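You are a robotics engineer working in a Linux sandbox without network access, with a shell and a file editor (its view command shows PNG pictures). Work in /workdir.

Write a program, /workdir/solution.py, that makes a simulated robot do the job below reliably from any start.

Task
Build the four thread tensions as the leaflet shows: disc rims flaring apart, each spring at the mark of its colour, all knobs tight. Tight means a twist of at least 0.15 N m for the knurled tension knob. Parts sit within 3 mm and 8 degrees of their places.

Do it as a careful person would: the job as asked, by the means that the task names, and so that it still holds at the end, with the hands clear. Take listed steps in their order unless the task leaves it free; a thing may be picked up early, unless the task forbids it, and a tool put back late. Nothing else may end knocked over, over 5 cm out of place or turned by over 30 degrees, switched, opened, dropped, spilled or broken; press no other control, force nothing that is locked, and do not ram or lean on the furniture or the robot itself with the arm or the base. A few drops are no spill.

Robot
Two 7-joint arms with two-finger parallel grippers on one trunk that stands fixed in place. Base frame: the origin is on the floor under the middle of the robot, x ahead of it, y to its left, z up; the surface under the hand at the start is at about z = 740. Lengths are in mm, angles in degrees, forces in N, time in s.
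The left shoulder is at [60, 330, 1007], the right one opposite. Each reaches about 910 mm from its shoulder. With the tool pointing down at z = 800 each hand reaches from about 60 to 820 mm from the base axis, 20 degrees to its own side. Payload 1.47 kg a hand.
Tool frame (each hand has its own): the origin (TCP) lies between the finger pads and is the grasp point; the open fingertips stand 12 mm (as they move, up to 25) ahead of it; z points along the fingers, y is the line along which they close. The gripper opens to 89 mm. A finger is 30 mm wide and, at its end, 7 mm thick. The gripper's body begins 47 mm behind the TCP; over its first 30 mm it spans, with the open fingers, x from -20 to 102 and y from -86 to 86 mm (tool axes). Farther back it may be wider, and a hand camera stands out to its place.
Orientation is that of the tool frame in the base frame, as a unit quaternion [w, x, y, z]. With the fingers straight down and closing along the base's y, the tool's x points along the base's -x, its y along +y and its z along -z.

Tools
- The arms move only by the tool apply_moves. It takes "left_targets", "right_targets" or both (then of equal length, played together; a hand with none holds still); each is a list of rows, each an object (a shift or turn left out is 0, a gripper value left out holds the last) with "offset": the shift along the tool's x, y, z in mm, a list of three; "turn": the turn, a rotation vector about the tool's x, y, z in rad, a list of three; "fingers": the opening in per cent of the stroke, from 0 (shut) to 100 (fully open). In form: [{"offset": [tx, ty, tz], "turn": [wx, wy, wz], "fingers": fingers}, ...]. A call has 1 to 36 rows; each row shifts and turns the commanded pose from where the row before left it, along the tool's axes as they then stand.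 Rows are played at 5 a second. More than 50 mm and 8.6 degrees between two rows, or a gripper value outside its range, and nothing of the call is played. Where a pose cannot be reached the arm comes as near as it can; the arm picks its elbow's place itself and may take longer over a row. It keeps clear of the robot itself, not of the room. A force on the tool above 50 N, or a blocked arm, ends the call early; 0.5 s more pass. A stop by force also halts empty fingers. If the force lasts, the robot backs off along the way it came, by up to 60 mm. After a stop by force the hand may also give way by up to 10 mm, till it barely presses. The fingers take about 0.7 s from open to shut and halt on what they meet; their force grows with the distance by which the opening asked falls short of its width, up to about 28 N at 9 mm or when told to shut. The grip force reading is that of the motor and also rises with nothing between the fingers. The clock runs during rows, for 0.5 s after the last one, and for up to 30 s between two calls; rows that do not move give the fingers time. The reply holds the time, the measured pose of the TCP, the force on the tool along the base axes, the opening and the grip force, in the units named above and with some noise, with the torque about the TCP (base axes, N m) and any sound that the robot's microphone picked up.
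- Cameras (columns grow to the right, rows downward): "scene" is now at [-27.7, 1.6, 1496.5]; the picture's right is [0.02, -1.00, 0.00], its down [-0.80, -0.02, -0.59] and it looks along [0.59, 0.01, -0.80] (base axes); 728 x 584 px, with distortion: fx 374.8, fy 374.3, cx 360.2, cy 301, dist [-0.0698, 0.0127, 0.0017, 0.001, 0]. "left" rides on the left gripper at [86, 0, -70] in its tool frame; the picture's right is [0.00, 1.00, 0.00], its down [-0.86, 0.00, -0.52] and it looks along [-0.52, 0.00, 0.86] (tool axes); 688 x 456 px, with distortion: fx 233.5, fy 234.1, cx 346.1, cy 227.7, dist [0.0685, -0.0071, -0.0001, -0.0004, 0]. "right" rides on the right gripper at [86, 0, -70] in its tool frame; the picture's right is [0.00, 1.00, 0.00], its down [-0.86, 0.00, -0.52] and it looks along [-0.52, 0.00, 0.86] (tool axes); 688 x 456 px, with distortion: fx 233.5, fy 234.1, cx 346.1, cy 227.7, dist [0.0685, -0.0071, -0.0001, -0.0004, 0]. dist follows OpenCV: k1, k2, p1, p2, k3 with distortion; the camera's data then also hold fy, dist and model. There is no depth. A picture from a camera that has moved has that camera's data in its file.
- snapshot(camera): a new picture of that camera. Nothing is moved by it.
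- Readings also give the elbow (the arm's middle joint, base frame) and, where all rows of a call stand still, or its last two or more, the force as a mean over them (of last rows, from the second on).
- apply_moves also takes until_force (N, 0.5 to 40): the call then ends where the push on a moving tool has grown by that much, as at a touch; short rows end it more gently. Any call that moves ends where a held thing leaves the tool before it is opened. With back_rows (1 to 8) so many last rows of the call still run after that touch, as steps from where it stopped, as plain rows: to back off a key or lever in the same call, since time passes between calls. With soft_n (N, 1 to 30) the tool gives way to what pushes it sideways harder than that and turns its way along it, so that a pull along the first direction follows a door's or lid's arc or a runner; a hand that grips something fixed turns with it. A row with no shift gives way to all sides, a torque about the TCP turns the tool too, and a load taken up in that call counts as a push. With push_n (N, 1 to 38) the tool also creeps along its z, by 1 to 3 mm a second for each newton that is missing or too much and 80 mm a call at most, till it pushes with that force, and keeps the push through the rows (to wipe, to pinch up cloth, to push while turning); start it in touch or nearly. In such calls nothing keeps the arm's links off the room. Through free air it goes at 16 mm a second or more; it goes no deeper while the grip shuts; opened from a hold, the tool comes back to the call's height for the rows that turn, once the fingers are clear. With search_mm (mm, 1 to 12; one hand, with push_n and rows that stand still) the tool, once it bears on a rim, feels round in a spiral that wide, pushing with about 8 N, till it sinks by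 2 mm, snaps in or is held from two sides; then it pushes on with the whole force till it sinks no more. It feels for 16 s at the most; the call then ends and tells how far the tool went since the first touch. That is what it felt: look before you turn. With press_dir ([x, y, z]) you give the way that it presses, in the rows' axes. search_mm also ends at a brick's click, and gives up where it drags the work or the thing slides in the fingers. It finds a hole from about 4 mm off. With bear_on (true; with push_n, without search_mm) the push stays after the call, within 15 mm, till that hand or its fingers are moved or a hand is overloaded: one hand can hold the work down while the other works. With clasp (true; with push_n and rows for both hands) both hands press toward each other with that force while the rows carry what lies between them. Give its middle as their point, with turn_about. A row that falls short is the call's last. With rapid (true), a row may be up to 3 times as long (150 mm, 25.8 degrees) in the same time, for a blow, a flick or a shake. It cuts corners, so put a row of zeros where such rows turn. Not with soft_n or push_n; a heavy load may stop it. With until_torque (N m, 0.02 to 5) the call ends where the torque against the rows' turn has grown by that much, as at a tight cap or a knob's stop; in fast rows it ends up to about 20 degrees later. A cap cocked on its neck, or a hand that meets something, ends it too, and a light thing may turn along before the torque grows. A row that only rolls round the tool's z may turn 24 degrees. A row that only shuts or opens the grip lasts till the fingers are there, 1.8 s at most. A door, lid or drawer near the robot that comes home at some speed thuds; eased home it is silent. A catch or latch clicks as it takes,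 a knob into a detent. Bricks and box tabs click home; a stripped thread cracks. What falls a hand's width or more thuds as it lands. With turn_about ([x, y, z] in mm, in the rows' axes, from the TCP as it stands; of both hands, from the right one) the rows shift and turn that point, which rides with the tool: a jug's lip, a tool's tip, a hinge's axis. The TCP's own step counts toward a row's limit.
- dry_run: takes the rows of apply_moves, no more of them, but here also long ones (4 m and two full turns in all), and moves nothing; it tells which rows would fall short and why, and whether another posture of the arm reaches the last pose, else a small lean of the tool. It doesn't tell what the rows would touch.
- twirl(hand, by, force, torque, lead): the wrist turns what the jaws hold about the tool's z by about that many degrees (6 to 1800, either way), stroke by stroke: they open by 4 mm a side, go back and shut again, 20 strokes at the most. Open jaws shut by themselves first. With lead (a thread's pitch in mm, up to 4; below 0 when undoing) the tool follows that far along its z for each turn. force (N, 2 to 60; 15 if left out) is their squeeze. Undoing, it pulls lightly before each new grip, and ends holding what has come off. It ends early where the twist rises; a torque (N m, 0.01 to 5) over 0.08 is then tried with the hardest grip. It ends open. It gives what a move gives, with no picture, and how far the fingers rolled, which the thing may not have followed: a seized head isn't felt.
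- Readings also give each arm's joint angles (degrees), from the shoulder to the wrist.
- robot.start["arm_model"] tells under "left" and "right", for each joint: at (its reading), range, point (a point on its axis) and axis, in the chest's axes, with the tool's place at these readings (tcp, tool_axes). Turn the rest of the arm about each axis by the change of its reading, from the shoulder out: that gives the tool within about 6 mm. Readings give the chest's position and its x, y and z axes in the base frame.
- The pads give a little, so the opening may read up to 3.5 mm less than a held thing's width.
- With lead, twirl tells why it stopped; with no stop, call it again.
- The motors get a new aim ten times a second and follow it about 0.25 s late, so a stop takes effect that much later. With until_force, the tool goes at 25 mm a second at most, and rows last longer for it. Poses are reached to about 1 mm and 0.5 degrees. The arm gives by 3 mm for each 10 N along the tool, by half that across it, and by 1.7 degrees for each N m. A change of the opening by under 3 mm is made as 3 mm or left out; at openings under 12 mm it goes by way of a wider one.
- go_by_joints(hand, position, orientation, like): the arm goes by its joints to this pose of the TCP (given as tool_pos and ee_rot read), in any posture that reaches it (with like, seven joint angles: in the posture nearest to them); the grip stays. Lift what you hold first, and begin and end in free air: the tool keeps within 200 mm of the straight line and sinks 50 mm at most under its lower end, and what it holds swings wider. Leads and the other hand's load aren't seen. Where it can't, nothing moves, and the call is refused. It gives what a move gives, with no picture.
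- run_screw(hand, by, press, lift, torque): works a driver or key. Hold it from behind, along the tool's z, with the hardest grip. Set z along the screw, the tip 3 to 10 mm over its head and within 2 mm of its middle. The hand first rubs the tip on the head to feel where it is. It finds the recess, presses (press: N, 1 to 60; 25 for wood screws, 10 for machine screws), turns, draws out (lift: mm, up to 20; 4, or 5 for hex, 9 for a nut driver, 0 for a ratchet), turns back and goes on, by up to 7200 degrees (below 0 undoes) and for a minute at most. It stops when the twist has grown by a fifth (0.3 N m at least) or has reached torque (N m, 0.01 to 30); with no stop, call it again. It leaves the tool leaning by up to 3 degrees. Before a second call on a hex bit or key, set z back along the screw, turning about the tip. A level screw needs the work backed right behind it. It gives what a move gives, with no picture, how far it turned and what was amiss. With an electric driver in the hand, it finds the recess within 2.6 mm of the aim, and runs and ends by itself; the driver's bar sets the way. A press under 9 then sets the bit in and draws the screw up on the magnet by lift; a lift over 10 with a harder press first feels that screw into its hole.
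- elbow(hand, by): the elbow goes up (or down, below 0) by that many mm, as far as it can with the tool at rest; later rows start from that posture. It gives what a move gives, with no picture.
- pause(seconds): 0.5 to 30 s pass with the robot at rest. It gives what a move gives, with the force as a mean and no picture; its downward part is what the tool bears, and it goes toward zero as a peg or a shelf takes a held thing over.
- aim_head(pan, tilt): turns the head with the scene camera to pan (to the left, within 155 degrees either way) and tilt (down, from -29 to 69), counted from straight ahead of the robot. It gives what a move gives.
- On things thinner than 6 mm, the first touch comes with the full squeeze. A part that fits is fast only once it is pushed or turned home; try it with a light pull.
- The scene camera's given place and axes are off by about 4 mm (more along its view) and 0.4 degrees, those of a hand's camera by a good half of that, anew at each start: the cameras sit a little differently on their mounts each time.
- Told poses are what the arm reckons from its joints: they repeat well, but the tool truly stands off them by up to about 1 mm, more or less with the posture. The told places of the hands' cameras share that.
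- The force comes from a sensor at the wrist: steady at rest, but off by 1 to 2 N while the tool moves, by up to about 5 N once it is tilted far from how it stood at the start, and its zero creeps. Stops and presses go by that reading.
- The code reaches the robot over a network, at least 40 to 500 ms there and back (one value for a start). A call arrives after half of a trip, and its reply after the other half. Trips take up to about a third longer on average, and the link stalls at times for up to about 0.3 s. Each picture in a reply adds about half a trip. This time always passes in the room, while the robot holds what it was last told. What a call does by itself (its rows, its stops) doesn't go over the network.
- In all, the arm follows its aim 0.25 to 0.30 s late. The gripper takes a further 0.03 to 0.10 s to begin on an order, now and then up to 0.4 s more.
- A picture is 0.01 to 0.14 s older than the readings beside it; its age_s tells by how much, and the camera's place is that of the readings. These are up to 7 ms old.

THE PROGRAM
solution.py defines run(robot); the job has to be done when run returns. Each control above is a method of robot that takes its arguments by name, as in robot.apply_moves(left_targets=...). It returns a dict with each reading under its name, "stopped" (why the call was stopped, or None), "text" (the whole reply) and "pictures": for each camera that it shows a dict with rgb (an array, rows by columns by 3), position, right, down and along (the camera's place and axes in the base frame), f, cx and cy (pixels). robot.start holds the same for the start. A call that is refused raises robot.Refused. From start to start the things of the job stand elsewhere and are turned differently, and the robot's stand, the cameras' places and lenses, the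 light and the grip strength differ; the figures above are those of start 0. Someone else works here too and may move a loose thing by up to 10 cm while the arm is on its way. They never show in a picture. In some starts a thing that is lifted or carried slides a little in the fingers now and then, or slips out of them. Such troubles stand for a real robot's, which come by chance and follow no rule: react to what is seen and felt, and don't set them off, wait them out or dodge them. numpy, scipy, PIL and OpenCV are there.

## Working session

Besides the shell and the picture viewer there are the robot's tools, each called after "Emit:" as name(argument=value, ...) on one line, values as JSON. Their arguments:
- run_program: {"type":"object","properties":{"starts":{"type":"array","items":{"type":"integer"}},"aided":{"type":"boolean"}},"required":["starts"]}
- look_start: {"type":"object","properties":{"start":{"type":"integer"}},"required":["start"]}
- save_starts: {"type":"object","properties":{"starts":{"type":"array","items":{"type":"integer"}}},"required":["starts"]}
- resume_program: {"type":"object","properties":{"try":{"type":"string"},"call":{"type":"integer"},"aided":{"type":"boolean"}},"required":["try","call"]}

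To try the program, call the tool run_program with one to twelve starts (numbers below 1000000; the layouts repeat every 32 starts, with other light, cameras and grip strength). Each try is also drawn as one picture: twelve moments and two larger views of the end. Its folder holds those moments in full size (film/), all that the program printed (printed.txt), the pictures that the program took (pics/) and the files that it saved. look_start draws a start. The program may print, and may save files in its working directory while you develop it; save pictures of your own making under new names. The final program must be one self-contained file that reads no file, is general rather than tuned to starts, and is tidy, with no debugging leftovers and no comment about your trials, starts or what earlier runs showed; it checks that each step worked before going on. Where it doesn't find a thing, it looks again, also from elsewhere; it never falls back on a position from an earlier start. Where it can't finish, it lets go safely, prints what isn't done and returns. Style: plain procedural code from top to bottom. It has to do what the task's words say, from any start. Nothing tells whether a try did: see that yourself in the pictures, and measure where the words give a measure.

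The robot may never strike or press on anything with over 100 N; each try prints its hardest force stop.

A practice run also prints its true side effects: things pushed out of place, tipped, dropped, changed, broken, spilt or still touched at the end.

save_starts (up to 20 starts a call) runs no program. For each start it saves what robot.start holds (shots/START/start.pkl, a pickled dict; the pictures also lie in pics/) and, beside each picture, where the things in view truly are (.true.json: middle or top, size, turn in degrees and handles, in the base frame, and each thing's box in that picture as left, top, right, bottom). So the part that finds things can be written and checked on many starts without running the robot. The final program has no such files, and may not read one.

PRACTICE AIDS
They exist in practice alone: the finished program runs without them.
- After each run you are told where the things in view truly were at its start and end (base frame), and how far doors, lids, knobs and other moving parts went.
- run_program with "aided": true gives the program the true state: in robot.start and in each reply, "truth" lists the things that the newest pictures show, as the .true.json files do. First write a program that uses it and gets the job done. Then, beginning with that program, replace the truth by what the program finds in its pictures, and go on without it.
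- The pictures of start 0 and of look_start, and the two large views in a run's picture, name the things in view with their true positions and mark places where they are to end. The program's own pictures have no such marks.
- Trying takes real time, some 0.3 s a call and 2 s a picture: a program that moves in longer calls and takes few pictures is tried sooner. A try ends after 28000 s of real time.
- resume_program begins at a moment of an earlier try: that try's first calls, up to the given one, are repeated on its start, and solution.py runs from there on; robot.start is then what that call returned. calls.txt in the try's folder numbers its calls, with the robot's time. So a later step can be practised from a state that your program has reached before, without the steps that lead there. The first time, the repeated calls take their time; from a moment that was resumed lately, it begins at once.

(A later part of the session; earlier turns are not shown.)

```bash
cd /workdir && cat src/6_work.py
```

```text
# ---------------------------------------------------------------- planning a grip

def opening(kind):
    return SIZE[layer_of(kind)][0] + (10 if kind in DISCS else 13)


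def planned_hold(kind, tilt):
    """Where a part's place is to be in the tool frame when it is gripped at this tilt."""
    axes = tool_axes(0, tilt)
    tip = fingertip(SIZE[layer_of(kind)][0])
    if kind in DISCS:
        return np.array([0, 0, tip - 11]) - 2 * axes[2]
    through = np.array([-0.24 * tilt * (kind != 'knob'), 0, tip])
    lowest = np.array([-15.0 * np.sign(tilt), 0, tip])
    spare = {'bush': 2.0, 'spring': 3.0, 'knob': 6.0}[layer_of(kind)]
    return through - axes[2] * (spare + axes[2] @ (through - lowest))


def best_yaw(hand, place, hold, tilt, body, maps, wish, give=0.0):
    """The cost, the tool's axes and the rise above the place that suit best for working there.

    maps are height maps, each with the cost of touching it. The tool may stay up to give higher.
    """
    best = (np.inf, None, 0.0)
    for turn in np.arange(-105, 106, 15):
        yaw = outward(hand, place) + turn
        axes = tool_axes(yaw, tilt)
        position = place - axes @ hold
        near, far = sorted(stretch(hand, np.r_[position[:2], z], axes) for z in (position[2], TRAVEL + 10))
        if near < 200 or far > WRIST_REACH:
            continue
        points = position + body @ axes.T
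        lift = np.clip(1 - clearance(maps[1][0], points), 0, give)
        cost = (turn / 60) ** 2 + ((yaw - wish) / 60) ** 2 + (max(far - 590, 0) + max(310 - near, 0)) / 25 + lift / 10
        cost += sum(price for heights, price in maps if clearance(heights, points) + lift < 0.5)
        if cost < best[0]:
            best = (cost, axes, lift)
    return best


def priced_maps(heights):
    maps = [(widened(heights, margin), price) for margin, price in ((2, 25), (4, 6), (8, 2), (14, 1), (0, 100))]
    return maps + [(widened(state['clutter'], margin), price) for margin, price in ((2, 8), (10, 2))]


def plan_job(part, goal, index=None, hands=HANDS):
    """The best hand, tilt and headings to take a part and put it at a goal, on a stud or on the bench."""
    kind = part['kind']
    body = gripper_points(opening(kind))
    from_maps, to_maps = priced_maps(skyline(but_part=part)), priced_maps(skyline(part, index))
    give = 0 if index is None else max(STUD_TOP - 14 - goal[2], 0)
    spare = 0 if kind in DISCS else SIZE[layer_of(kind)][1] / 2 - 2 - 4 * (kind == 'knob')
    best = None
    for hand, tilt in itertools.product(hands, (0,) if kind == 'knob' and index is not None else (0, 12, 24, 34, 44)):
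        hold = planned_hold(kind, tilt)
        take = best_yaw(hand, part['place'], hold, tilt, body, from_maps, outward(hand, part['place']), spare)
        hold = hold - take[2] * tool_axes(0, tilt)[2]
        put = best_yaw(hand, goal, hold, tilt, body, to_maps, 0, give)
        cost = take[0] + put[0] + (((tilt - 24) / 12) ** 2 if kind != 'knob' else tilt / 12)
        if cost < (best['cost'] if best else 60):
            best = {'cost': cost, 'hand': hand, 'tilt': tilt, 'hold': hold, 'take': take[1], 'put': put[1],
                    'goal': goal, 'lift': put[2], 'index': index}
    return best


def free_spots():
    """Places in front of the robot where there is room to stand a part."""
    taken = widened(np.maximum(skyline(), state['clutter']), 50)
    spots = grid((340, 480, -120, 160), TABLE, 20).reshape(-1, 3)
    spots = spots[taken[cells(spots)] == TABLE]
    return spots[np.argsort(apart(spots, [400, 20, 0]))]


def plan_part(part, index):
    """A plan straight to the stud, or else one to a free spot from where there is such a plan."""
    seat = np.r_[stud_top(state['panel']['scene'], index)[:2], seat_height(state['built'][index])]
    plan = plan_job(part, seat, index)
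    for spot in free_spots()[:1] if not plan else ():
        plan = plan_job(part, spot)
        if plan:
            plan['cost'] += 30
    return plan


# ---------------------------------------------------------------- taking a part

def is_genuine(pic, kind, place):
    """Whether what stands there has such a part's hole, or its cap if it is a knob."""
    width, height = SIZE[layer_of(kind)]
    ring = np.array([level(angle) for angle in range(0, 360, 20)])

    def share(surface, radius):
        return sample(likeness(pic, surface), project(pic, place + height * UP + radius * ring)).mean()

    def brightness(radius):
        return sample(pic['value'], project(pic, place + height * UP + radius * ring)).mean()

    if kind == 'bush':
        return share('bush', 7.5) > 0.6 and share('bush', 3) > 0.5
    if kind == 'knob':
        return share('bush', 12) > 0.5 and share('bush', 5) < 0.4
    if kind in HUES:
        return share(kind, 6.3) > 0.55 and brightness(2) < 0.8 * brightness(6.3)
    return True


def close_look(hand, part):
    """Looks for the part round about where it was and notes its place. Tells whether it is there."""
    pic, kind = look(hand), part['kind']
    others = [other['place'] for other in state['parts'] if other is not part and other['kind'] == kind]
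    found = [best_place(pic, kind, part['place'], 9)]
    if found[0][1] < 0.55:
        found = [(place, score) for place, score in sightings(pic, kind, around(part['place'], 115))
                 if not panel_area(place) and all(apart(place, other) > 15 for other in others)]
    for place, score in found:
        if score >= 0.55 and is_genuine(pic, kind, place):
            part['place'] = fit_outline([pic], kind, place, UP, np.eye(3)[:2], shape='all')[0]
            part['score'] = 1.0
            return True
    return False


def forget(part):
    state['parts'] = [other for other in state['parts'] if other is not part]


def is_held(hand, kind):
    return abs(reading(hand, 'finger_gap') - SIZE[layer_of(kind)][0]) < 3.5


def take(part, index, plan):
    """Picks the part up. Gives the plan with its place in the tool frame, or None if that failed."""
    kind = part['kind']
    for _ in range(4):
        hand, axes, expected, sure = plan['hand'], plan['take'], part['place'], part['score'] > 0.7
        if not travel(hand, expected - axes @ plan['hold'] + (55 if sure else 95) * UP, axes, gap=opening(kind)):
            return None
        if not close_look(hand, part):
            forget(part)
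            state['refuted'].append(part)
            return None
        if sure and apart(part['place'], expected) < 6:
            break
        plan = plan_part(part, index)
        if not plan:
            return None
    else:
        return None
    grip = part['place'] - axes @ plan['hold']
    if not (glide(hand, (grip + 36 * UP, axes), step=15, until_force=6)
            and glide(hand, (grip + 6 * UP, axes), step=15, until_force=5)
            and glide(hand, (grip, axes), step=2, until_force=5)):
        rise(hand)
        return None
    position, axes = tool_pose(hand)
    set_fingers(hand, SIZE[layer_of(kind)][0] - SQUEEZE)
    if not is_held(hand, kind):
        set_fingers(hand, opening(kind))
        rise(hand)
        return None
    forget(part)
    plan['hold'], plan['axis'] = (part['place'] - position) @ axes, axes[2]
    rise(hand, position[2] + 14, step=4)
    rise(hand)
    return plan


# ---------------------------------------------------------------- putting it on its stud

def measure_hold(pic, kind, plan):
    """Notes from the picture how the part now sits in the fingers. A turn is believed only if it is plain."""
    position, axes = tool_pose(plan['hand'])
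    place, axis, pivot = position + axes @ plan['hold'], axes @ plan['axis'], axes[:, 1]
    middle = axis * SIZE[layer_of(kind)][1] / 2
    ways = np.array([np.cross(UP, pivot), pivot])
    shifts = np.array(list(itertools.product(np.arange(-10, 10.1, 0.5), (-1, -0.5, 0, 0.5, 1))))
    shape = 'cap' if kind == 'knob' else 'all'
    fits = []
    for turn in (0,) if kind == 'knob' else range(-20, 21, 4):
        along = turned(pivot * turn) @ axis
        places = place + middle - turned(pivot * turn) @ middle + shifts @ ways
        scores = edginess(pic, kind, places, along, shape) - 0.005 * np.abs(shifts).sum(1)
        if kind not in DISCS:
            scores += 0.3 * contrast(pic, kind, places, along)
        found = fit_outline([pic], kind, places[np.argmax(scores)], along, ways, shape=shape)
        fits.append((found[2] - 0.04 * (turn != 0) - 0.002 * abs(turn), found))
    place, axis, strength = max(fits, key=lambda fit: fit[0])[1]
    if strength > 0.25:
        plan['hold'], plan['axis'] = (place - position) @ axes, axis @ axes


def upright_axes(kind, plan):
    """The planned axes for putting, turned so that the part as it is held stands upright."""
    axis = plan['put'] @ plan['axis']
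    lean = np.degrees(np.arcsin(np.cross(axis, UP) @ plan['put'][:, 1]))
    return plan['put'] if kind == 'knob' or abs(lean) < 3 else turned(plan['put'][:, 1] * lean) @ plan['put']


def feel_for_stud(kind, plan, touch, axes):
    """Lowers the part from just over its stud until it bears. Gives how far that is past the stud's top."""
    hand = plan['hand']
    glide(hand, (touch + 22 * UP, axes), step=25)
    if glide(hand, (touch + 10 * UP, axes), step=6, until_force=3):
        glide(hand, (touch + 4 * UP, axes), step=3, until_force=3)
    if not is_held(hand, kind) or apart(tool_pose(hand)[0], touch) > 2:
        return 0.0
    lower(hand, touch[2] - 13, 2.5)
    if is_held(hand, kind) and kind == 'knob':
        command('apply_moves', **{f'{hand}_targets': [{'offset': [0, 0, 0]}] * 3}, push_n=6, search_mm=3)
    return touch[2] - tool_pose(hand)[0][2]


def thread_on(kind, plan):
    """Brings the held part over its stud and lowers it until the stud is in its hole."""
    hand, index = plan['hand'], plan['index']
    stud = stud_top(state['panel'][hand], index)
    for shift in ((0, 0), (0, 0), (1.2, 0), (-1.2, 0), (0, 1.2), (0, -1.2), (2.4, 0), (-2.4, 0)):
        axes = upright_axes(kind, plan)
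        ahead, aside = np.cross(UP, axes[:, 1]), axes[:, 1]
        travel(hand, stud - 75 * ahead + 22 * UP - axes @ plan['hold'], axes)
        if not is_held(hand, kind):
            return False
        pic = look(hand)
        measure_hold(pic, kind, plan)
        panel = refit_panel(pic, state['panel'][hand], state['colours'])
        stud = stud if panel is None else stud_top(panel, index)
        axes = upright_axes(kind, plan)
        touch = stud + shift[0] * ahead + shift[1] * aside - axes @ plan['hold']
        depth = feel_for_stud(kind, plan, touch, axes)
        if not is_held(hand, kind):
            return False
        if depth > 11 or (kind == 'knob' and (depth > 2.3 or 'sank' in (state['reply']['stopped'] or ''))):
            return True
        if depth < -1.5:
            plan['hold'] = plan['hold'] + (depth + 1) * axes[2]
        rise(hand, touch[2] + 22)
    return False


def lower_and_release(kind, plan):
    """Lowers the part as far as the fingers have room, lets go and draws back."""
    hand = plan['hand']
    position, axes = tool_pose(hand)
    drop = (position + axes @ plan['hold'])[2] - plan['goal'][2] - max(plan['lift'], 1.5)
    glide(hand, (position - drop * UP, axes), step=4, settle=0, until_force=4)
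    set_fingers(hand, opening(kind))
    rise(hand, STUD_TOP + 42, step=15)


def is_seated(kind, plan):
    """Whether a picture shows the part at its level on the stud, where else the layer under it would show."""
    pic = look(plan['hand'])
    seat = np.r_[stud_top(state['panel'][plan['hand']], plan['index'])[:2], plan['goal'][2]]
    radii, height = {'bush': ([8], 16), 'steel': ([8.5], 3), 'brass': (np.arange(12, 17.1, 0.5), 3.5),
                     'spring': ([6, 7], 16)}[layer_of(kind)]
    facing = heading(pic['eye'] - seat)
    points = [[seat + radius * level(facing + angle) + height * UP for radius in radii] for angle in range(-60, 61, 15)]
    return sample(likeness(pic, kind), project(pic, np.array(points))).max(1).mean() > 0.55


def screw_down(plan):
    """Runs the knob down its stud until it is tight. Tells whether it ended tight at its level."""
    hand, seat = plan['hand'], plan['goal']
    position, axes = tool_pose(hand)
    middle = np.r_[(position + axes @ plan['hold'])[:2], seat[2] + 29]
    stops = 0
    for _ in range(9):
        reply = command('twirl', hand=hand, by=1440, force=15, torque=TIGHT, lead=THREAD_LEAD)
        stops = stops + 1 if 'torque asked for' in (reply['stopped'] or '') else 0
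        if stops == 2:
            break
        glide(hand, (middle + 4 * UP, plan['put']), (middle, plan['put']))
    glide(hand, (middle + 45 * UP, tool_pose(hand)[1]), (middle + 55 * UP, plan['put']), step=15)
    pic = look(hand)
    panel = refit_panel(pic, state['panel'][hand], state['colours'])
    stud = stud_top(state['panel'][hand] if panel is None else panel, plan['index'])
    places = stud + np.arange(-20, 5, 0.25)[:, None] * UP
    scores = contrast(pic, 'knob', places) + edginess(pic, 'knob', places, shape='cap')
    height = places[np.argmax(scores), 2] - stud[2] + STUD_TOP
    print('  knob height', height, scores.max())
    return stops == 2 and scores.max() > 0.8 and -5 < height - seat[2] < 2.5


def stand_on_bench(kind, plan):
    """Sets the held part down at a free spot, for the other hand or another grip."""
    hand, axes = plan['hand'], plan['put']
    position = plan['goal'] - axes @ plan['hold']
    travel(hand, position + 6 * UP, axes)
    glide(hand, (position, axes), step=1, until_force=2)
    set_fingers(hand, opening(kind))
    rise(hand)
    state['parts'].append({'kind': kind, 'place': plan['goal'], 'score': 1.0})


# ---------------------------------------------------------------- the job

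def choose(kind, index):
    """The part of this kind that is surest and easiest to take, with its plan."""
    options = [(part, plan_part(part, index)) for part in state['parts'] if part['kind'] == kind]
    options = [(part, plan) for part, plan in options if plan]
    return min(options, key=lambda option: option[1]['cost'] + 40 * max(0.7 - option[0]['score'], 0), default=None)


def add_layer(index):
    """Puts the next part on this stud."""
    layer = LAYERS[state['built'][index]]
    kind = state['colours'][index] if layer == 'spring' else layer
    for _ in range(10):
        option = choose(kind, index)
        if not option:
            survey()
            continue
        plan = take(option[0], index, option[1])
        if not plan:
            continue
        if plan['index'] is None:
            stand_on_bench(kind, plan)
            continue
        if not thread_on(kind, plan):
            look(plan['hand'])
            survey()
            raise Trouble(f'the {layer} would not go on')
        if kind == 'knob':
            done = screw_down(plan)
        else:
            lower_and_release(kind, plan)
            done = is_seated(kind, plan)
        if not done:
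            raise Trouble(f'the {layer} is not seated')
        state['built'][index] += 1
        return
    raise Trouble(f'no {layer} could be put on the {state["colours"][index]} stud')


def run(robot):
    state.clear()
    state.update(robot=robot, reply=robot.start, working=set(), parts=[], refuted=[], pins=[], built=[0] * 4,
                 mount={camera: np.zeros(6) for camera in (*HANDS, 'scene')})
    try:
        for hand in reversed(HANDS):
            park(hand)
        find_panel()
        for hand in HANDS:
            calibrate(hand)
        survey()
        for index in [0] * len(LAYERS) + [1, 2, 3] * len(LAYERS):
            add_layer(index)
        print('All four tensions are built.')
    except Trouble as trouble:
        print(f'Not finished: {trouble}.')
    for hand in list(state['working']):
        park(hand)
```

```bash
cd /workdir && cat src/9_dev.py off.py ed.py mk.sh; ls; ls runs
```

```text
# ---- dev
import pickle as _pk, copy as _cp, time as _tm
_L = {'n': 0, 'truth': []}
def _r(v, d=1): return np.round(v, d).tolist() if v is not None else None
def _st():
    return _cp.deepcopy({k: v for k, v in state.items() if k not in ('robot', 'reply', 'ground', 'wood', 'clutter')})
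def look(camera):
    rep = state['robot'].snapshot(camera=camera)
    raw = rep['pictures'][camera]
    fingers = (*tool_pose(camera), reading(camera, 'finger_gap')) if camera in HANDS else None
    _L['n'] += 1
    t = rep.get('truth'); _L['truth'] = t if isinstance(t, list) else (t or {}).get('things', [])
    import inspect
    fr = inspect.stack()[1]
    loc = fr.frame.f_locals
    name = f"p{_L['n']:03d}_{fr.function}_{loc.get('kind') or (loc.get('part') or {}).get('kind') or camera}"
    cv2.imwrite(name + '.png', raw['rgb'][:, :, ::-1])
    _pk.dump({'raw': {k: v for k, v in raw.items() if k != 'rgb'}, 'fingers': fingers, 'camera': camera, 'truth': _L['truth'], 'state': _st(),
              'loc': {k: _cp.deepcopy(loc[k]) for k in ('plan', 'part', 'kind', 'index') if k in loc}}, open(name + '.pkl', 'wb'))
    _L['name'] = name
    return prepared(raw, state['mount'][camera], fingers)
def _near(place, kind=None):
    c = [t for t in _L['truth'] if 'centre' in t and (kind is None or layer_of(kind) in t['name'])]
    if not c: return None
    t = min(c, key=lambda t: np.linalg.norm(np.array(t['centre']) - place))
    return t
def _wrap(name, after):
    f = globals()[name]
    def g(*a, **k):
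        out = f(*a, **k)
        after(out, *a, **k)
        return out
    globals()[name] = g
def _t(): return f"[{state['reply']['t']:.0f}]"
def _cmd(out, name, **k):
    if out.get('stopped'):
        h = 'left' if 'left_targets' in k or k.get('hand') == 'left' else 'right'
        print('    stop', name, k.get('until_force'), out['stopped'][:40], _r(out[h + '_tool_pos']), out[h + '_ft_force'])
    snd = [l for l in out['text'].split('\n') if 'sound' in l.lower() or 'heard' in l.lower()]
    if snd: print('    SOUND', snd)
    if name == 'twirl': print('    twirl', out.get('fingers rolled'), out.get('strokes'), _r(out[k['hand'] + '_tool_pos']), out[k['hand'] + '_ft_force'], [l for l in out['text'].split('\n') if 'twist' in l or 'stop' in l])
_wrap('command', _cmd)
_wrap('calibrate', lambda o, h: print(_t(), 'cal', h, _r(state['mount'][h], 2), _r(state['panel'][h], 2)))
_wrap('survey', lambda o: print(_t(), 'survey', _r(state['mount']['scene'][:3]), ' '.join(f"{p['kind']}({p['place'][0]:.0f},{p['place'][1]:.0f}){p['score']:.2f}" for p in state['parts'])))
def _ch(o, kind, index):
    print(_t(), '== choose', kind, index, o and (_r(o[0]['place']), o[1]['hand'], 'tilt', o[1]['tilt'], 'cost', _r(o[1]['cost']), 'yaws', _r([heading(o[1][k][:, 1]) + 90 for k in ('take', 'put')], 0), 'lift', _r(o[1]['lift']), o[1]['index']))
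_wrap('choose', _ch)
def _cl(o, hand, part):
    t = _near(part['place'], part['kind'])
    print('  close', _L['name'], o, _r(part['place']), t and ('err', _r(part['place'][:2] - t['centre'][:2]), 'tilt', t['tilt']))
_wrap('close_look', _cl)
_wrap('take', lambda o, part, *a: print('  take', bool(o), o and (reading(o['hand'], 'finger_gap'), _r(o['hold']), _r(reading(o['hand'], 'joint angles'), 0))))
def _mh(o, pic, kind, plan):
    p, R = tool_pose(plan['hand']); mid = p + R @ (plan['hold'] + plan['axis'] * SIZE[layer_of(kind)][1] / 2)
    t = _near(mid, kind)
    print('  hold', _L['name'], o, _r(plan['hold']), 'lean', _r(np.degrees(np.arccos(np.clip((R @ plan['axis'])[2], -1, 1)))), 'J', _r(reading(plan['hand'], 'joint angles')[:3], 0), t and ('err', _r(mid - t['centre']), 'tilt', t['tilt']))
_wrap('measure_hold', _mh)
_wrap('refit_panel', lambda o, pic, panel, c: print('  refit', None if o is None else _r(o - panel, 2)))
_wrap('thread_on', lambda o, kind, plan: print('  thread', o, _r(tool_pose(plan['hand'])[0] + tool_pose(plan['hand'])[1] @ plan['hold']), reading(plan['hand'], 'ft_force')))
def _se(o, kind, plan):
    t = _near(plan['goal'], kind)
    print('  seated', _L['name'], o, t and (t['centre'], t['tilt']))
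_wrap('is_seated', _se)
_wrap('screw_down', lambda o, plan: print('  screwed', o))
def _gl(o, hand, *poses, **k):
    p, R = tool_pose(hand); e = p - poses[-1][0]
    if o and (np.linalg.norm(e) > 4.5 or _L.get('all')):
        print('    off', hand, _r(poses[-1][0]), _r(e), _r(np.degrees(Rotation.from_matrix(R @ poses[-1][1].T).as_rotvec())), 'stretch', _r(stretch(hand, *poses[-1]), 0), _r(reading(hand, 'joint angles'), 0), [l[:200] for l in state['reply']['text'].split('\n') if not l.startswith(('left_', 'right_', 'chest', 'head', 't:')) and 'joints allow' not in l])
_wrap('glide', _gl)

if 0: _wrap('travel', lambda o, h, g, R, **k: print('    J', h[0], _r(g, 0), _r(angles_of(R, 0), 0), _r(reading(h, 'joint angles'), 0)))
def _cmd2(out, name, **k):
    if k.get('search_mm'): print('    search', [l[:300] for l in out['text'].split('\n') if not l.startswith(('left_', 'right_', 'chest', 'head', 't:')) and 'joints allow' not in l])
    if name == 'go_by_joints': _L.get('J') and print('    J', k['hand'], _r(out[k['hand'] + '_joint angles'], 0))
_wrap('command', _cmd2)
import builtins as _b
_LOG = open('log.txt', 'w')
def print(*a):
    _b.print(*a, file=_LOG, flush=True)
    if str(a[0]).startswith(('All', 'Not')): _b.print(*a)
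_add = add_layer
def add_layer(index):
    try:
        _add(index)
    except Trouble as e:
        print('Not done', _t(), index, state['built'][index], e)
        state['built'][index] += 1
        for h in list(state['working']):
            set_fingers(h, 60); rise(h)
_wrap('swing', lambda o, h, g, R: o or print('    SWING refused', h, _r(g, 0), _r(angles_of(R, 0), 0), _r(stretch(h, g, R), 0), _r(reading(h, 'joint angles'), 0)))
import pickle,json,glob,time,sys
exec(''.join(open(f).read() for f in sorted(glob.glob('/workdir/src/[1-8]_*.py'))))
def old(f,mount):
    d=pickle.load(open(f,'rb'));h='left' if np.linalg.norm(np.array(d['last']['left_tool_pos'])-d['pic']['position'])<130 else 'right'
    state['reply']=d['last']
    return prepared(d['pic'],mount,(*tool_pose(h),reading(h,'finger_gap'))),h
def load(f):
    f=f[:-4];d=pickle.load(open(f+'.pkl','rb'));raw=dict(d['raw'],rgb=cv2.imread(f+'.png')[:,:,::-1])
    state.update(d['state'])
    if d['fingers']:
        p,R,g=d['fingers'];x,y,z,w=Rotation.from_matrix(R).as_quat();h=d['camera']
        state['reply']={h+'_tool_pos':p,h+'_ee_rot':[w,x,y,z],h+'_finger_gap':g}
    d['pic']=prepared(raw,state['mount'][d['camera']],d['fingers']);d['rgb']=raw['rgb'];return d
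def draw(rgb,pic,items,centre,half=50,sc=3):
    c=project(pic,centre).astype(int);im=cv2.copyMakeBorder(np.ascontiguousarray(rgb[:,:,::-1]),400,400,400,400,0)
    c=np.clip(c,-300,[rgb.shape[1]+300,rgb.shape[0]+300]);o=c-half;im=cv2.resize(im[o[1]+400:o[1]+400+2*half,o[0]+400:o[0]+400+2*half],None,fx=sc,fy=sc,interpolation=cv2.INTER_CUBIC)
    for kind,place,axis,col in items:
        for u in (project(pic,place+edge_model(kind,place,pic['eye'],axis,'all')[0])-o+.5)*sc: cv2.rectangle(im,(int(u[0])-1,int(u[1])-1),(int(u[0]),int(u[1])),col,-1)
    return im
def mont(f,ims,cols):
    ims=list(ims)
    while len(ims)%cols: ims.append(ims[0]*0)
    cv2.imwrite(f,np.vstack([np.hstack(ims[k:k+cols]) for k in range(0,len(ims),cols)]))
def label(im,s): cv2.putText(im,s,(3,13),0,.42,(0,255,255),1);return im
def sub(f,a,b,new):
    f='src/'+f;s=open(f).read();i=s.index(a);j=s.index(b,i+1) if b else len(s);open(f,'w').write(s[:i]+new+s[j:])
def rep(f,a,b):
    f='src/'+f;s=open(f).read();assert a in s,a;open(f,'w').write(s.replace(a,b))
#!/bin/bash
cd /workdir
if [ "$1" = final ]; then cat src/[1-8]_*.py > solution.py; else cat src/[1-9]_*.py > solution.py; fi
python3 -c "import solution"
cal0.pkl
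cal0.py
crop.py
ed.py
ev.py
geo.py
lib0.py
lib1.py
log.txt
mk.sh
mont.py
off.py
pics
runs
shots
sol_base.py
solution.py
src
src_bak_013
start0
stats.py
t1.py
t10.py
t11.py
t12.py
t2.py
t3.py
t4.py
t5.py
t6.py
t7.py
t8.py
t9.py
t_survey.py
v
003_start7
004_start0
005_start0
006_start0
007_start0
008_start0
009_start0
010_start0
011_start0
012_start0
012_start1
012_start2
013_start10
013_start11
013_start12
013_start13
013_start2
013_start3
013_start4
013_start5
013_start6
013_start7
013_start8
013_start9
014_start0
014_start1
014_start2
014_start3
015_start14
015_start15
015_start16
015_start17
015_start18
015_start19
015_start20
015_start21
015_start22
015_start23
015_start24
015_start25
```

```bash
cd /workdir && grep -n -B12 -A25 "Not done" runs/015_start15/log.txt | cut -c1-260 | head -90; ls runs/015_start15 | head -60
```

```text
85-[636] survey [-5.9, 4.6, -3.6] knob(474,-275)0.69 knob(531,-196)0.65 knob(536,-264)0.63 brass(714,-64)0.81 brass(722,65)0.81 brass(719,0)0.76 steel(658,6)0.87 steel(653,-58)0.87 steel(662,70)0.84 yellow(518,350)0.78 green(497,202)0.77 red(697,200)0.77 blue(
86-[636] == choose bush 3 None
87-[636] survey [-5.8, 4.6, -3.6] knob(474,-275)0.69 knob(531,-196)0.65 knob(535,-264)0.63 brass(714,-64)0.79 brass(722,64)0.79 brass(719,0)0.78 steel(658,6)0.87 steel(653,-58)0.87 steel(662,70)0.84 yellow(518,350)0.78 green(497,202)0.78 red(697,200)0.73 blue(
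88-[636] == choose bush 3 None
89-[636] survey [-5.9, 4.5, -3.6] knob(475,-275)0.70 knob(531,-196)0.64 knob(536,-264)0.63 brass(714,-64)0.79 brass(722,64)0.78 brass(719,0)0.75 steel(658,6)0.87 steel(653,-58)0.87 steel(662,70)0.84 yellow(518,350)0.79 green(497,202)0.80 red(697,200)0.76 blue(
90-[636] == choose bush 3 None
91-[636] survey [-5.9, 4.6, -3.6] knob(474,-275)0.70 knob(531,-196)0.65 knob(535,-264)0.62 brass(722,64)0.79 brass(714,-64)0.79 brass(719,0)0.76 steel(653,-58)0.87 steel(658,6)0.87 steel(662,70)0.85 yellow(518,350)0.79 green(497,202)0.79 red(697,200)0.72 blue(
92-[636] == choose bush 3 ([622.5, 469.5, 740.0], 'left', 'tilt', 44, 'cost', 40.8, 'yaws', [29.0, -12.0], 'lift', 0.0, 3)
93-  close p051_close_look_bush False [622.5, 469.5, 740.0] ('err', [-205.5, 204.5], 'tilt', 0)
94-  take False None
95-[649] == choose bush 3 None
96-[655] survey [-5.9, 4.6, -3.6] knob(475,-275)0.70 knob(531,-196)0.65 knob(536,-264)0.62 brass(715,-64)0.79 brass(722,64)0.77 brass(719,0)0.77 steel(653,-58)0.87 steel(658,6)0.87 steel(662,70)0.84 yellow(518,350)0.79 green(497,202)0.77 red(697,200)0.75 blue(
97:Not done [655] 3 0 no bush could be put on the blue stud
98-[655] == choose steel 1 ([653.0, -57.5, 776.0], 'right', 'tilt', 24, 'cost', 3.5, 'yaws', [25.0, 52.0], 'lift', 17.2, 1)
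99-  close p053_close_look_steel True [652.0, -58.5, 776.0] ('err', [0.0, 0.5], 'tilt', 0)
100-  take True (33.6, [-1.7, -0.0, 14.7], [13.0, 25.0, 13.0, 107.0, -12.0, 25.0, 8.0])
101-  hold p054_thread_on_steel None [-1.6, 0.0, 14.7] lean 0.2 J [38.0, 9.0, -3.0] ('err', [0.3, 0.9, 0.2], 'tilt', 0)
102-  refit [-0.03, 0.07, 0.19, -0.0]
103-    stop apply_moves 2.5 stopped in row 12 (right hand): the forc [537.8, 22.8, 829.7] [-0.6, 0.0, 0.5]
104-  thread True [540.6, 26.8, 806.3] [-0.6, 0.2, 0.2]
105-  seated p055_is_seated_steel True ([540.0, 26.0, 776.0], 0)
106-[699] == choose steel 2 ([657.5, 5.5, 776.0], 'right', 'tilt', 24, 'cost', 4.0, 'yaws', [29.0, 62.0], 'lift', 17.2, 2)
107-  close p056_close_look_steel True [656.6, 5.7, 776.0] ('err', [-0.4, 0.7], 'tilt', 0)
108-  take True (33.3, [-1.3, 0.2, 15.2], [29.0, 30.0, 0.0, 98.0, -0.0, 27.0, 0.0])
109-  hold p057_thread_on_steel None [-0.9, 0.1, 15.4] lean 0.2 J [40.0, 6.0, -15.0] ('err', [0.6, 1.0, 0.2], 'tilt', 1)
110-  refit [0.26, 0.16, -0.46, 0.01]
111-  thread True [540.3, -34.6, 805.0] [-0.6, 0.0, 0.4]
112-  seated p058_is_seated_steel True ([540.0, -36.0, 776.0], 0)
113-[742] == choose steel 3 ([661.5, 70.0, 776.0], 'left', 'tilt', 24, 'cost', 3.5, 'yaws', [-23.0, -27.0], 'lift', 12.7, 3)
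114-  close p059_close_look_steel True [661.3, 68.1, 776.0] ('err', [0.3, 0.1], 'tilt', 0)
115-  take True (33.6, [-1.3, -0.5, 15.8], [12.0, 26.0, 12.0, 106.0, -10.0, 25.0, 7.0])
116-  hold p060_thread_on_steel None [-1.0, 0.2, 16.0] lean 0.1 J [43.0, 16.0, 1.0] ('err', [0.1, -0.8, -0.0], 'tilt', 0)
117-  refit [0.56, 0.02, 0.8, -0.0]
118-  thread True [540.1, -98.8, 806.2] [-0.4, -0.3, -0.2]
119-    stop apply_moves 4 stopped in row 4 (left hand): the force  [535.5, -96.1, 812.4] [-0.3, -0.5, -0.5]
120-  seated p061_is_seated_steel True ([540.0, -98.0, 760.0], 0)
121-[790] == choose brass 1 ([715.0, -63.5, 776.0], 'right', 'tilt', 34, 'cost', 4.4, 'yaws', [22.0, 22.0], 'lift', 15.6, 1)
122-  close p062_close_look_brass True [715.9, -63.0, 776.0] ('err', [-0.1, 1.0], 'tilt', 0)
calls.txt
film
film.png
log.txt
p001_find_panel_scene.pkl
p001_find_panel_scene.png
p002_calibrate_left.pkl
p002_calibrate_left.png
p003_calibrate_left.pkl
p003_calibrate_left.png
p004_calibrate_left.pkl
p004_calibrate_left.png
p005_calibrate_left.pkl
p005_calibrate_left.png
p006_calibrate_left.pkl
p006_calibrate_left.png
p007_calibrate_left.pkl
p007_calibrate_left.png
p008_calibrate_left.pkl
p008_calibrate_left.png
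p009_calibrate_left.pkl
p009_calibrate_left.png
p010_calibrate_right.pkl
p010_calibrate_right.png
p011_calibrate_right.pkl
p011_calibrate_right.png
p012_calibrate_right.pkl
p012_calibrate_right.png
p013_calibrate_right.pkl
p013_calibrate_right.png
p014_calibrate_right.pkl
p014_calibrate_right.png
p015_calibrate_right.pkl
p015_calibrate_right.png
p016_calibrate_right.pkl
p016_calibrate_right.png
p017_calibrate_right.pkl
p017_calibrate_right.png
p018_survey_scene.pkl
p018_survey_scene.png
p019_close_look_bush.pkl
p019_close_look_bush.png
p020_thread_on_bush.pkl
p020_thread_on_bush.png
p021_is_seated_bush.pkl
p021_is_seated_bush.png
p022_close_look_steel.pkl
p022_close_look_steel.png
p023_thread_on_steel.pkl
p023_thread_on_steel.png
p024_is_seated_steel.pkl
p024_is_seated_steel.png
p025_close_look_brass.pkl
p025_close_look_brass.png
p026_thread_on_brass.pkl
p026_thread_on_brass.png
p027_is_seated_brass.pkl
p027_is_seated_brass.png
p028_close_look_yellow.pkl
p028_close_look_yellow.png
```

```bash
cd /workdir && grep -n "" runs/015_start24/log.txt | cut -c1-260 | sed -n 1,170p | grep -v "refit\|hold p" | tail -110
```

```text
41:  take False None
42:[260] == choose yellow 0 ([686.5, 349.0, 740.0], 'left', 'tilt', 24, 'cost', 0.1, 'yaws', [2.0, -10.0], 'lift', 0.0, 0)
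43:  close p033_close_look_yellow False [686.5, 349.0, 740.0] ('err', [-45.5, 26.0], 'tilt', 0)
44:  take False None
45:[267] == choose yellow 0 ([618.5, 224.5, 740.0], 'left', 'tilt', 24, 'cost', 0.1, 'yaws', [-11.0, -10.0], 'lift', 0.0, 0)
46:  close p034_close_look_yellow True [620.1, 226.3, 740.0] ('err', [-1.9, 0.3], 'tilt', 0)
47:  take True (14.8, [-8.5, -0.5, 31.4], [10.0, 11.0, 0.0, 127.0, -0.0, 19.0, -0.0])
50:  thread True [588.7, 87.1, 805.4] [0.1, 0.8, 0.8]
51:  seated p036_is_seated_yellow True ([590.0, 88.0, 794.0], 0)
52:[307] == choose knob 0 ([391.0, -135.0, 740.0], 'left', 'tilt', 0, 'cost', 0.1, 'yaws', [-55.0, -10.0], 'lift', 0.0, 0)
53:  close p037_close_look_knob True [388.6, -132.7, 740.0] None
54:  take True (27.2, [-0.2, 0.1, 31.6], [54.0, 22.0, 1.0, 100.0, -1.0, 57.0, 0.0])
55:    stop go_by_joints None stopped (left hand): the held thing left [513.7, 97.9, 915.5] [0.3, 0.2, 0.8]
56:    SOUND ['heard: thud']
57:  thread False [516.1, 100.7, 839.9] [-0.1, 0.8, 1.1]
58:[340] survey [5.8, -5.8, 4.5] knob(549,-178)0.71 knob(678,-269)0.68 knob(623,-158)0.66 brass(768,-72)0.83 steel(708,-72)0.87 steel(708,-8)0.87 steel(707,-134)0.82 yellow(566,348)0.84 green(640,286)0.84 red(727,321)0.91 blue(710,453)0.60 blue(787,292)0.57 bl
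59:Not done [340] 0 4 the knob would not go on
60:[340] == choose bush 1 ([461.5, 123.5, 740.0], 'right', 'tilt', 24, 'cost', 3.1, 'yaws', [48.0, 64.0], 'lift', 17.6, 1)
61:  close p040_close_look_bush True [463.3, 125.3, 740.0] ('err', [1.3, -0.7], 'tilt', 0)
62:  take True (20.1, [-8.8, -0.4, 30.5], [64.0, 18.0, -16.0, 118.0, 12.0, 21.0, -8.0])
65:  thread True [590.2, 24.7, 804.8] [-0.1, -0.4, 0.3]
66:  seated p042_is_seated_bush True ([590.0, 26.0, 766.0], 0)
67:[382] == choose bush 2 ([424.0, -31.5, 740.0], 'left', 'tilt', 24, 'cost', 2.7, 'yaws', [-45.0, -35.0], 'lift', 13.2, 2)
68:  close p043_close_look_bush True [422.0, -29.4, 740.0] ('err', [-1.0, 0.6], 'tilt', 0)
69:  take True (19.6, [-8.5, -0.9, 29.5], [40.0, 1.0, 5.0, 140.0, -1.0, 16.0, 1.0])
72:  thread True [588.1, -36.0, 806.0] [0.0, 1.2, 1.2]
73:  seated p045_is_seated_bush True ([590.0, -36.0, 766.0], 0)
74:[430] == choose bush 3 ([480.5, 41.5, 740.0], 'left', 'tilt', 24, 'cost', 2.7, 'yaws', [-34.0, -39.0], 'lift', 13.2, 3)
75:  close p046_close_look_bush False [480.5, 41.5, 740.0] ('err', [-109.5, 15.5], 'tilt', 0)
76:  take False None
77:[439] == choose bush 3 ([580.0, 178.0, 740.0], 'left', 'tilt', 24, 'cost', 3.2, 'yaws', [-46.0, -39.0], 'lift', 13.2, 3)
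78:  close p047_close_look_bush True [581.5, 180.2, 740.0] ('err', [-1.5, 0.2], 'tilt', 0)
79:  take True (20.1, [-7.7, 0.2, 30.7], [-7.0, 8.0, 21.0, 128.0, 23.0, 26.0, -52.0])
82:  thread True [588.5, -97.0, 805.8] [0.5, 0.8, 1.4]
83:  seated p049_is_seated_bush True ([590.0, -97.0, 766.0], 0)
84:[481] == choose steel 1 ([708.5, -7.5, 776.0], 'left', 'tilt', 34, 'cost', 4.1, 'yaws', [-27.0, 0.0], 'lift', 11.3, 1)
85:  close p050_close_look_steel True [709.5, -9.2, 776.0] ('err', [-1.5, -0.2], 'tilt', 0)
86:  take True (33.7, [-0.8, 0.2, 15.6], [12.0, 37.0, 17.0, 94.0, -26.0, 18.0, 18.0])
89:  thread True [589.1, 26.0, 805.3] [0.7, 1.1, 1.0]
90:  seated p052_is_seated_steel True ([590.0, 27.0, 776.0], 0)
91:[524] == choose steel 2 ([707.0, -134.5, 776.0], 'right', 'tilt', 24, 'cost', 3.4, 'yaws', [17.0, -16.0], 'lift', 8.0, 2)
92:  close p053_close_look_steel True [709.4, -138.5, 776.0] ('err', [0.4, -1.5], 'tilt', 0)
93:  take True (33.7, [-0.2, 0.2, 15.9], [3.0, 29.0, 15.0, 100.0, -14.0, 27.0, 8.0])
96:  thread True [590.2, -37.3, 805.4] [0.1, -0.2, 0.2]
97:  seated p055_is_seated_steel True ([590.0, -36.0, 776.0], 0)
98:[571] == choose steel 3 ([707.5, -71.5, 776.0], 'right', 'tilt', 24, 'cost', 3.8, 'yaws', [22.0, 54.0], 'lift', 17.2, 3)
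99:  close p056_close_look_steel True [710.7, -74.4, 776.0] ('err', [0.7, -1.4], 'tilt', 0)
100:  take True (33.7, [-1.3, -0.7, 15.5], [12.0, 33.0, 11.0, 94.0, -11.0, 30.0, 6.0])
103:    stop apply_moves 2.5 stopped in row 10 (right hand): the forc [587.0, -102.6, 830.4] [0.3, -0.9, -0.2]
104:  thread True [590.1, -98.5, 804.5] [0.2, -0.2, 0.2]
105:    stop apply_moves 4 stopped in row 4 (right hand): the force [587.6, -102.7, 812.2] [0.3, -0.6, 0.1]
106:  seated p058_is_seated_steel True ([590.0, -98.0, 776.0], 0)
107:[614] == choose brass 1 ([768.5, -72.0, 776.0], 'right', 'tilt', 24, 'cost', 5.3, 'yaws', [20.0, 19.0], 'lift', 11.1, 1)
108:  close p059_close_look_brass True [774.3, -75.5, 776.0] ('err', [0.3, -1.5], 'tilt', 0)
109:  close p060_close_look_brass True [774.4, -75.3, 776.0] ('err', [0.4, -1.3], 'tilt', 0)
110:  take True (33.7, [-1.3, -0.2, 15.2], [20.0, 46.0, 2.0, 71.0, -12.0, 41.0, 24.0])
113:  thread True [590.7, 25.0, 805.6] [0.0, -0.4, 0.6]
114:  seated p062_is_seated_brass True ([590.0, 26.0, 780.0], 0)
115:[663] == choose brass 2 None
116:[669] survey [5.7, -5.6, 4.4] knob(549,-178)0.71 knob(678,-269)0.68 knob(623,-158)0.66 knob(674,442)0.47 yellow(566,348)0.84 green(640,286)0.84 red(726,321)0.90 blue(710,454)0.60 blue(787,292)0.56 blue(709,515)0.52 blue(769,454)0.49 blue(767,508)0.46 bush(
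117:[669] == choose brass 2 None
118:[669] survey [5.6, -5.5, 4.3] knob(549,-178)0.71 knob(678,-269)0.68 knob(623,-158)0.66 yellow(566,348)0.84 green(640,286)0.83 red(726,322)0.90 blue(710,454)0.60 blue(710,515)0.56 blue(786,292)0.55 blue(769,454)0.49 blue(767,508)0.45 bush(572,446)0.62
119:[669] == choose brass 2 None
120:[669] survey [5.7, -5.4, 4.3] knob(548,-178)0.71 knob(678,-269)0.67 knob(623,-158)0.66 yellow(566,348)0.84 green(640,286)0.82 red(726,321)0.91 blue(710,453)0.60 blue(786,292)0.56 blue(709,515)0.54 blue(767,454)0.51 blue(767,508)0.46 bush(572,446)0.62
121:[669] == choose brass 2 None
122:[669] survey [5.6, -5.5, 4.3] knob(548,-178)0.70 knob(678,-269)0.68 knob(623,-158)0.66 yellow(566,348)0.84 green(640,286)0.83 red(726,322)0.90 blue(710,454)0.60 blue(786,292)0.56 blue(709,515)0.54 blue(767,454)0.52 blue(767,508)0.45 bush(674,470)0.64 bush(
123:[669] == choose brass 2 None
124:[669] survey [5.7, -5.4, 4.3] knob(548,-178)0.71 knob(678,-269)0.68 knob(623,-158)0.66 knob(674,442)0.48 yellow(566,348)0.84 green(640,286)0.82 red(726,322)0.90 blue(710,454)0.59 blue(786,292)0.56 blue(709,515)0.53 blue(767,454)0.52 blue(767,508)0.45 bush(
125:[669] == choose brass 2 None
126:[669] survey [5.7, -5.4, 4.2] knob(548,-178)0.71 knob(678,-269)0.68 knob(623,-158)0.67 yellow(566,348)0.84 green(640,286)0.81 red(726,321)0.90 blue(710,453)0.60 blue(786,292)0.55 blue(710,515)0.55 blue(767,454)0.51 blue(767,508)0.46 bush(572,446)0.62
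127:[669] == choose brass 2 None
128:[669] survey [5.7, -5.5, 4.3] knob(548,-178)0.71 knob(678,-269)0.68 knob(623,-158)0.66 yellow(566,348)0.84 green(640,286)0.82 red(726,321)0.90 blue(710,454)0.60 blue(786,292)0.56 blue(710,515)0.55 blue(767,454)0.51 blue(767,508)0.46 bush(674,470)0.63 bush(
129:[669] == choose brass 2 None
130:[669] survey [5.7, -5.5, 4.3] knob(549,-178)0.71 knob(678,-269)0.67 knob(623,-158)0.66 knob(674,442)0.48 yellow(566,348)0.84 green(640,286)0.84 red(726,321)0.90 blue(710,453)0.60 blue(786,292)0.55 blue(709,515)0.54 blue(767,454)0.52 blue(767,508)0.45 bush(
131:[669] == choose brass 2 None
132:[669] survey [5.7, -5.4, 4.3] knob(548,-178)0.71 knob(678,-269)0.68 knob(623,-158)0.66 yellow(566,348)0.84 green(640,286)0.83 red(726,322)0.89 blue(710,454)0.60 blue(786,292)0.57 blue(709,515)0.54 blue(767,454)0.52 blue(767,508)0.46 bush(674,470)0.64 bush(
133:[669] == choose brass 2 None
134:[669] survey [5.7, -5.4, 4.3] knob(548,-178)0.71 knob(678,-269)0.67 knob(623,-158)0.66 yellow(566,348)0.84 green(640,286)0.83 red(726,321)0.90 blue(710,454)0.60 blue(786,292)0.57 blue(709,515)0.54 blue(769,454)0.50 blue(767,508)0.45 bush(674,470)0.65 bush(
135:Not done [669] 2 2 no brass could be put on the red stud
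136:[669] == choose brass 3 None
137:[669] survey [5.5, -5.4, 4.3] knob(548,-178)0.71 knob(678,-269)0.68 knob(623,-158)0.66 yellow(566,348)0.84 green(640,286)0.84 red(726,322)0.91 blue(710,454)0.61 blue(787,293)0.57 blue(709,515)0.53 blue(769,454)0.50 blue(767,508)0.46 bush(572,446)0.62 bush(
138:[669] == choose brass 3 None
139:[669] survey [5.6, -5.5, 4.3] knob(548,-178)0.71 knob(678,-269)0.67 knob(623,-158)0.66 yellow(566,348)0.84 green(640,286)0.82 red(726,322)0.90 blue(710,454)0.60 blue(786,292)0.57 blue(709,515)0.54 blue(767,454)0.52 blue(767,508)0.45 bush(572,446)0.62
140:[669] == choose brass 3 None
141:[669] survey [5.7, -5.5, 4.3] knob(548,-178)0.71 knob(678,-269)0.67 knob(623,-158)0.66 yellow(566,348)0.84 green(640,286)0.83 red(726,321)0.91 blue(710,454)0.60 blue(786,292)0.56 blue(709,515)0.54 blue(767,454)0.52 blue(767,508)0.45 bush(674,470)0.66 bush(
142:[669] == choose brass 3 None
143:[669] survey [5.7, -5.4, 4.2] knob(548,-178)0.71 knob(678,-269)0.67 knob(623,-158)0.66 knob(674,442)0.47 yellow(566,348)0.84 green(640,286)0.82 red(726,321)0.90 blue(710,453)0.60 blue(786,292)0.56 blue(709,515)0.54 blue(767,454)0.51 blue(767,508)0.45 bush(
144:[669] == choose brass 3 None
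145:[669] survey [5.7, -5.5, 4.3] knob(548,-178)0.71 knob(678,-269)0.68 knob(623,-158)0.66 yellow(566,348)0.84 green(640,286)0.83 red(726,322)0.90 blue(710,454)0.60 blue(786,292)0.55 blue(709,515)0.53 blue(767,454)0.52 blue(767,508)0.45 bush(572,446)0.62 bush(
146:[669] == choose brass 3 None
147:[669] survey [5.7, -5.5, 4.3] knob(549,-178)0.71 knob(678,-269)0.68 knob(623,-158)0.66 yellow(566,348)0.84 green(640,286)0.82 red(726,321)0.91 blue(710,454)0.60 blue(786,292)0.55 blue(709,515)0.54 blue(767,454)0.52 blue(767,508)0.45 bush(674,470)0.63 bush(
148:[669] == choose brass 3 None
149:[669] survey [5.7, -5.5, 4.3] knob(548,-178)0.71 knob(678,-269)0.68 knob(623,-158)0.66 yellow(566,348)0.84 green(640,286)0.82 red(726,322)0.90 blue(710,454)0.60 blue(786,292)0.56 blue(709,515)0.53 blue(769,454)0.49 blue(767,508)0.46 bush(674,470)0.63 bush(
150:[669] == choose brass 3 None
151:[669] survey [5.6, -5.5, 4.3] knob(548,-178)0.71 knob(678,-269)0.67 knob(623,-158)0.66 yellow(566,348)0.84 green(640,286)0.83 red(726,322)0.90 blue(710,454)0.60 blue(787,293)0.56 blue(709,515)0.53 blue(767,454)0.52 blue(767,508)0.45 bush(572,446)0.62 bush(
152:[669] == choose brass 3 None
153:[669] survey [5.7, -5.5, 4.3] knob(548,-178)0.70 knob(678,-269)0.67 knob(623,-158)0.66 knob(674,442)0.48 yellow(566,348)0.84 green(640,286)0.84 red(726,321)0.90 blue(710,454)0.60 blue(786,292)0.57 blue(709,515)0.53 blue(767,454)0.52 blue(767,508)0.45 bush(
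154:[669] == choose brass 3 None
155:[669] survey [5.7, -5.4, 4.2] knob(548,-178)0.71 knob(678,-269)0.68 knob(623,-158)0.66 yellow(566,348)0.84 green(640,286)0.84 red(726,321)0.90 blue(710,454)0.60 blue(786,292)0.55 blue(709,515)0.53 blue(769,454)0.49 blue(767,508)0.46 bush(572,446)0.62 bush(
156:Not done [669] 3 2 no brass could be put on the blue stud
157:[669] == choose green 1 ([639.5, 286.0, 740.0], 'left', 'tilt', 24, 'cost', 0.3, 'yaws', [-4.0, 0.0], 'lift', 0.0, 1)
158:  close p083_close_look_green True [641.9, 288.0, 740.0] ('err', [-1.1, 0.0], 'tilt', 0)
159:  take True (14.8, [-8.3, -0.3, 30.8], [4.0, 13.0, 0.0, 124.0, 0.0, 19.0, -0.0])
162:  thread True [589.3, 25.8, 806.7] [0.4, 1.2, 1.6]
163:  seated p085_is_seated_green True ([590.0, 25.0, 794.0], 0)
164:[729] == choose red 2 ([726.5, 321.0, 740.0], 'left', 'tilt', 12, 'cost', 1.3, 'yaws', [-16.0, -20.0], 'lift', 0.0, 2)
165:  close p086_close_look_red True [731.2, 323.0, 740.0] ('err', [-0.8, -0.0], 'tilt', 0)
166:  take True (14.8, [-3.8, 0.2, 30.8], [0.0, 35.0, -1.0, 85.0, 5.0, 49.0, -19.0])
169:  thread True [588.4, -36.1, 804.6] [0.7, 1.2, 1.4]
170:  seated p088_is_seated_red True ([590.0, -36.0, 790.0], 0)
```

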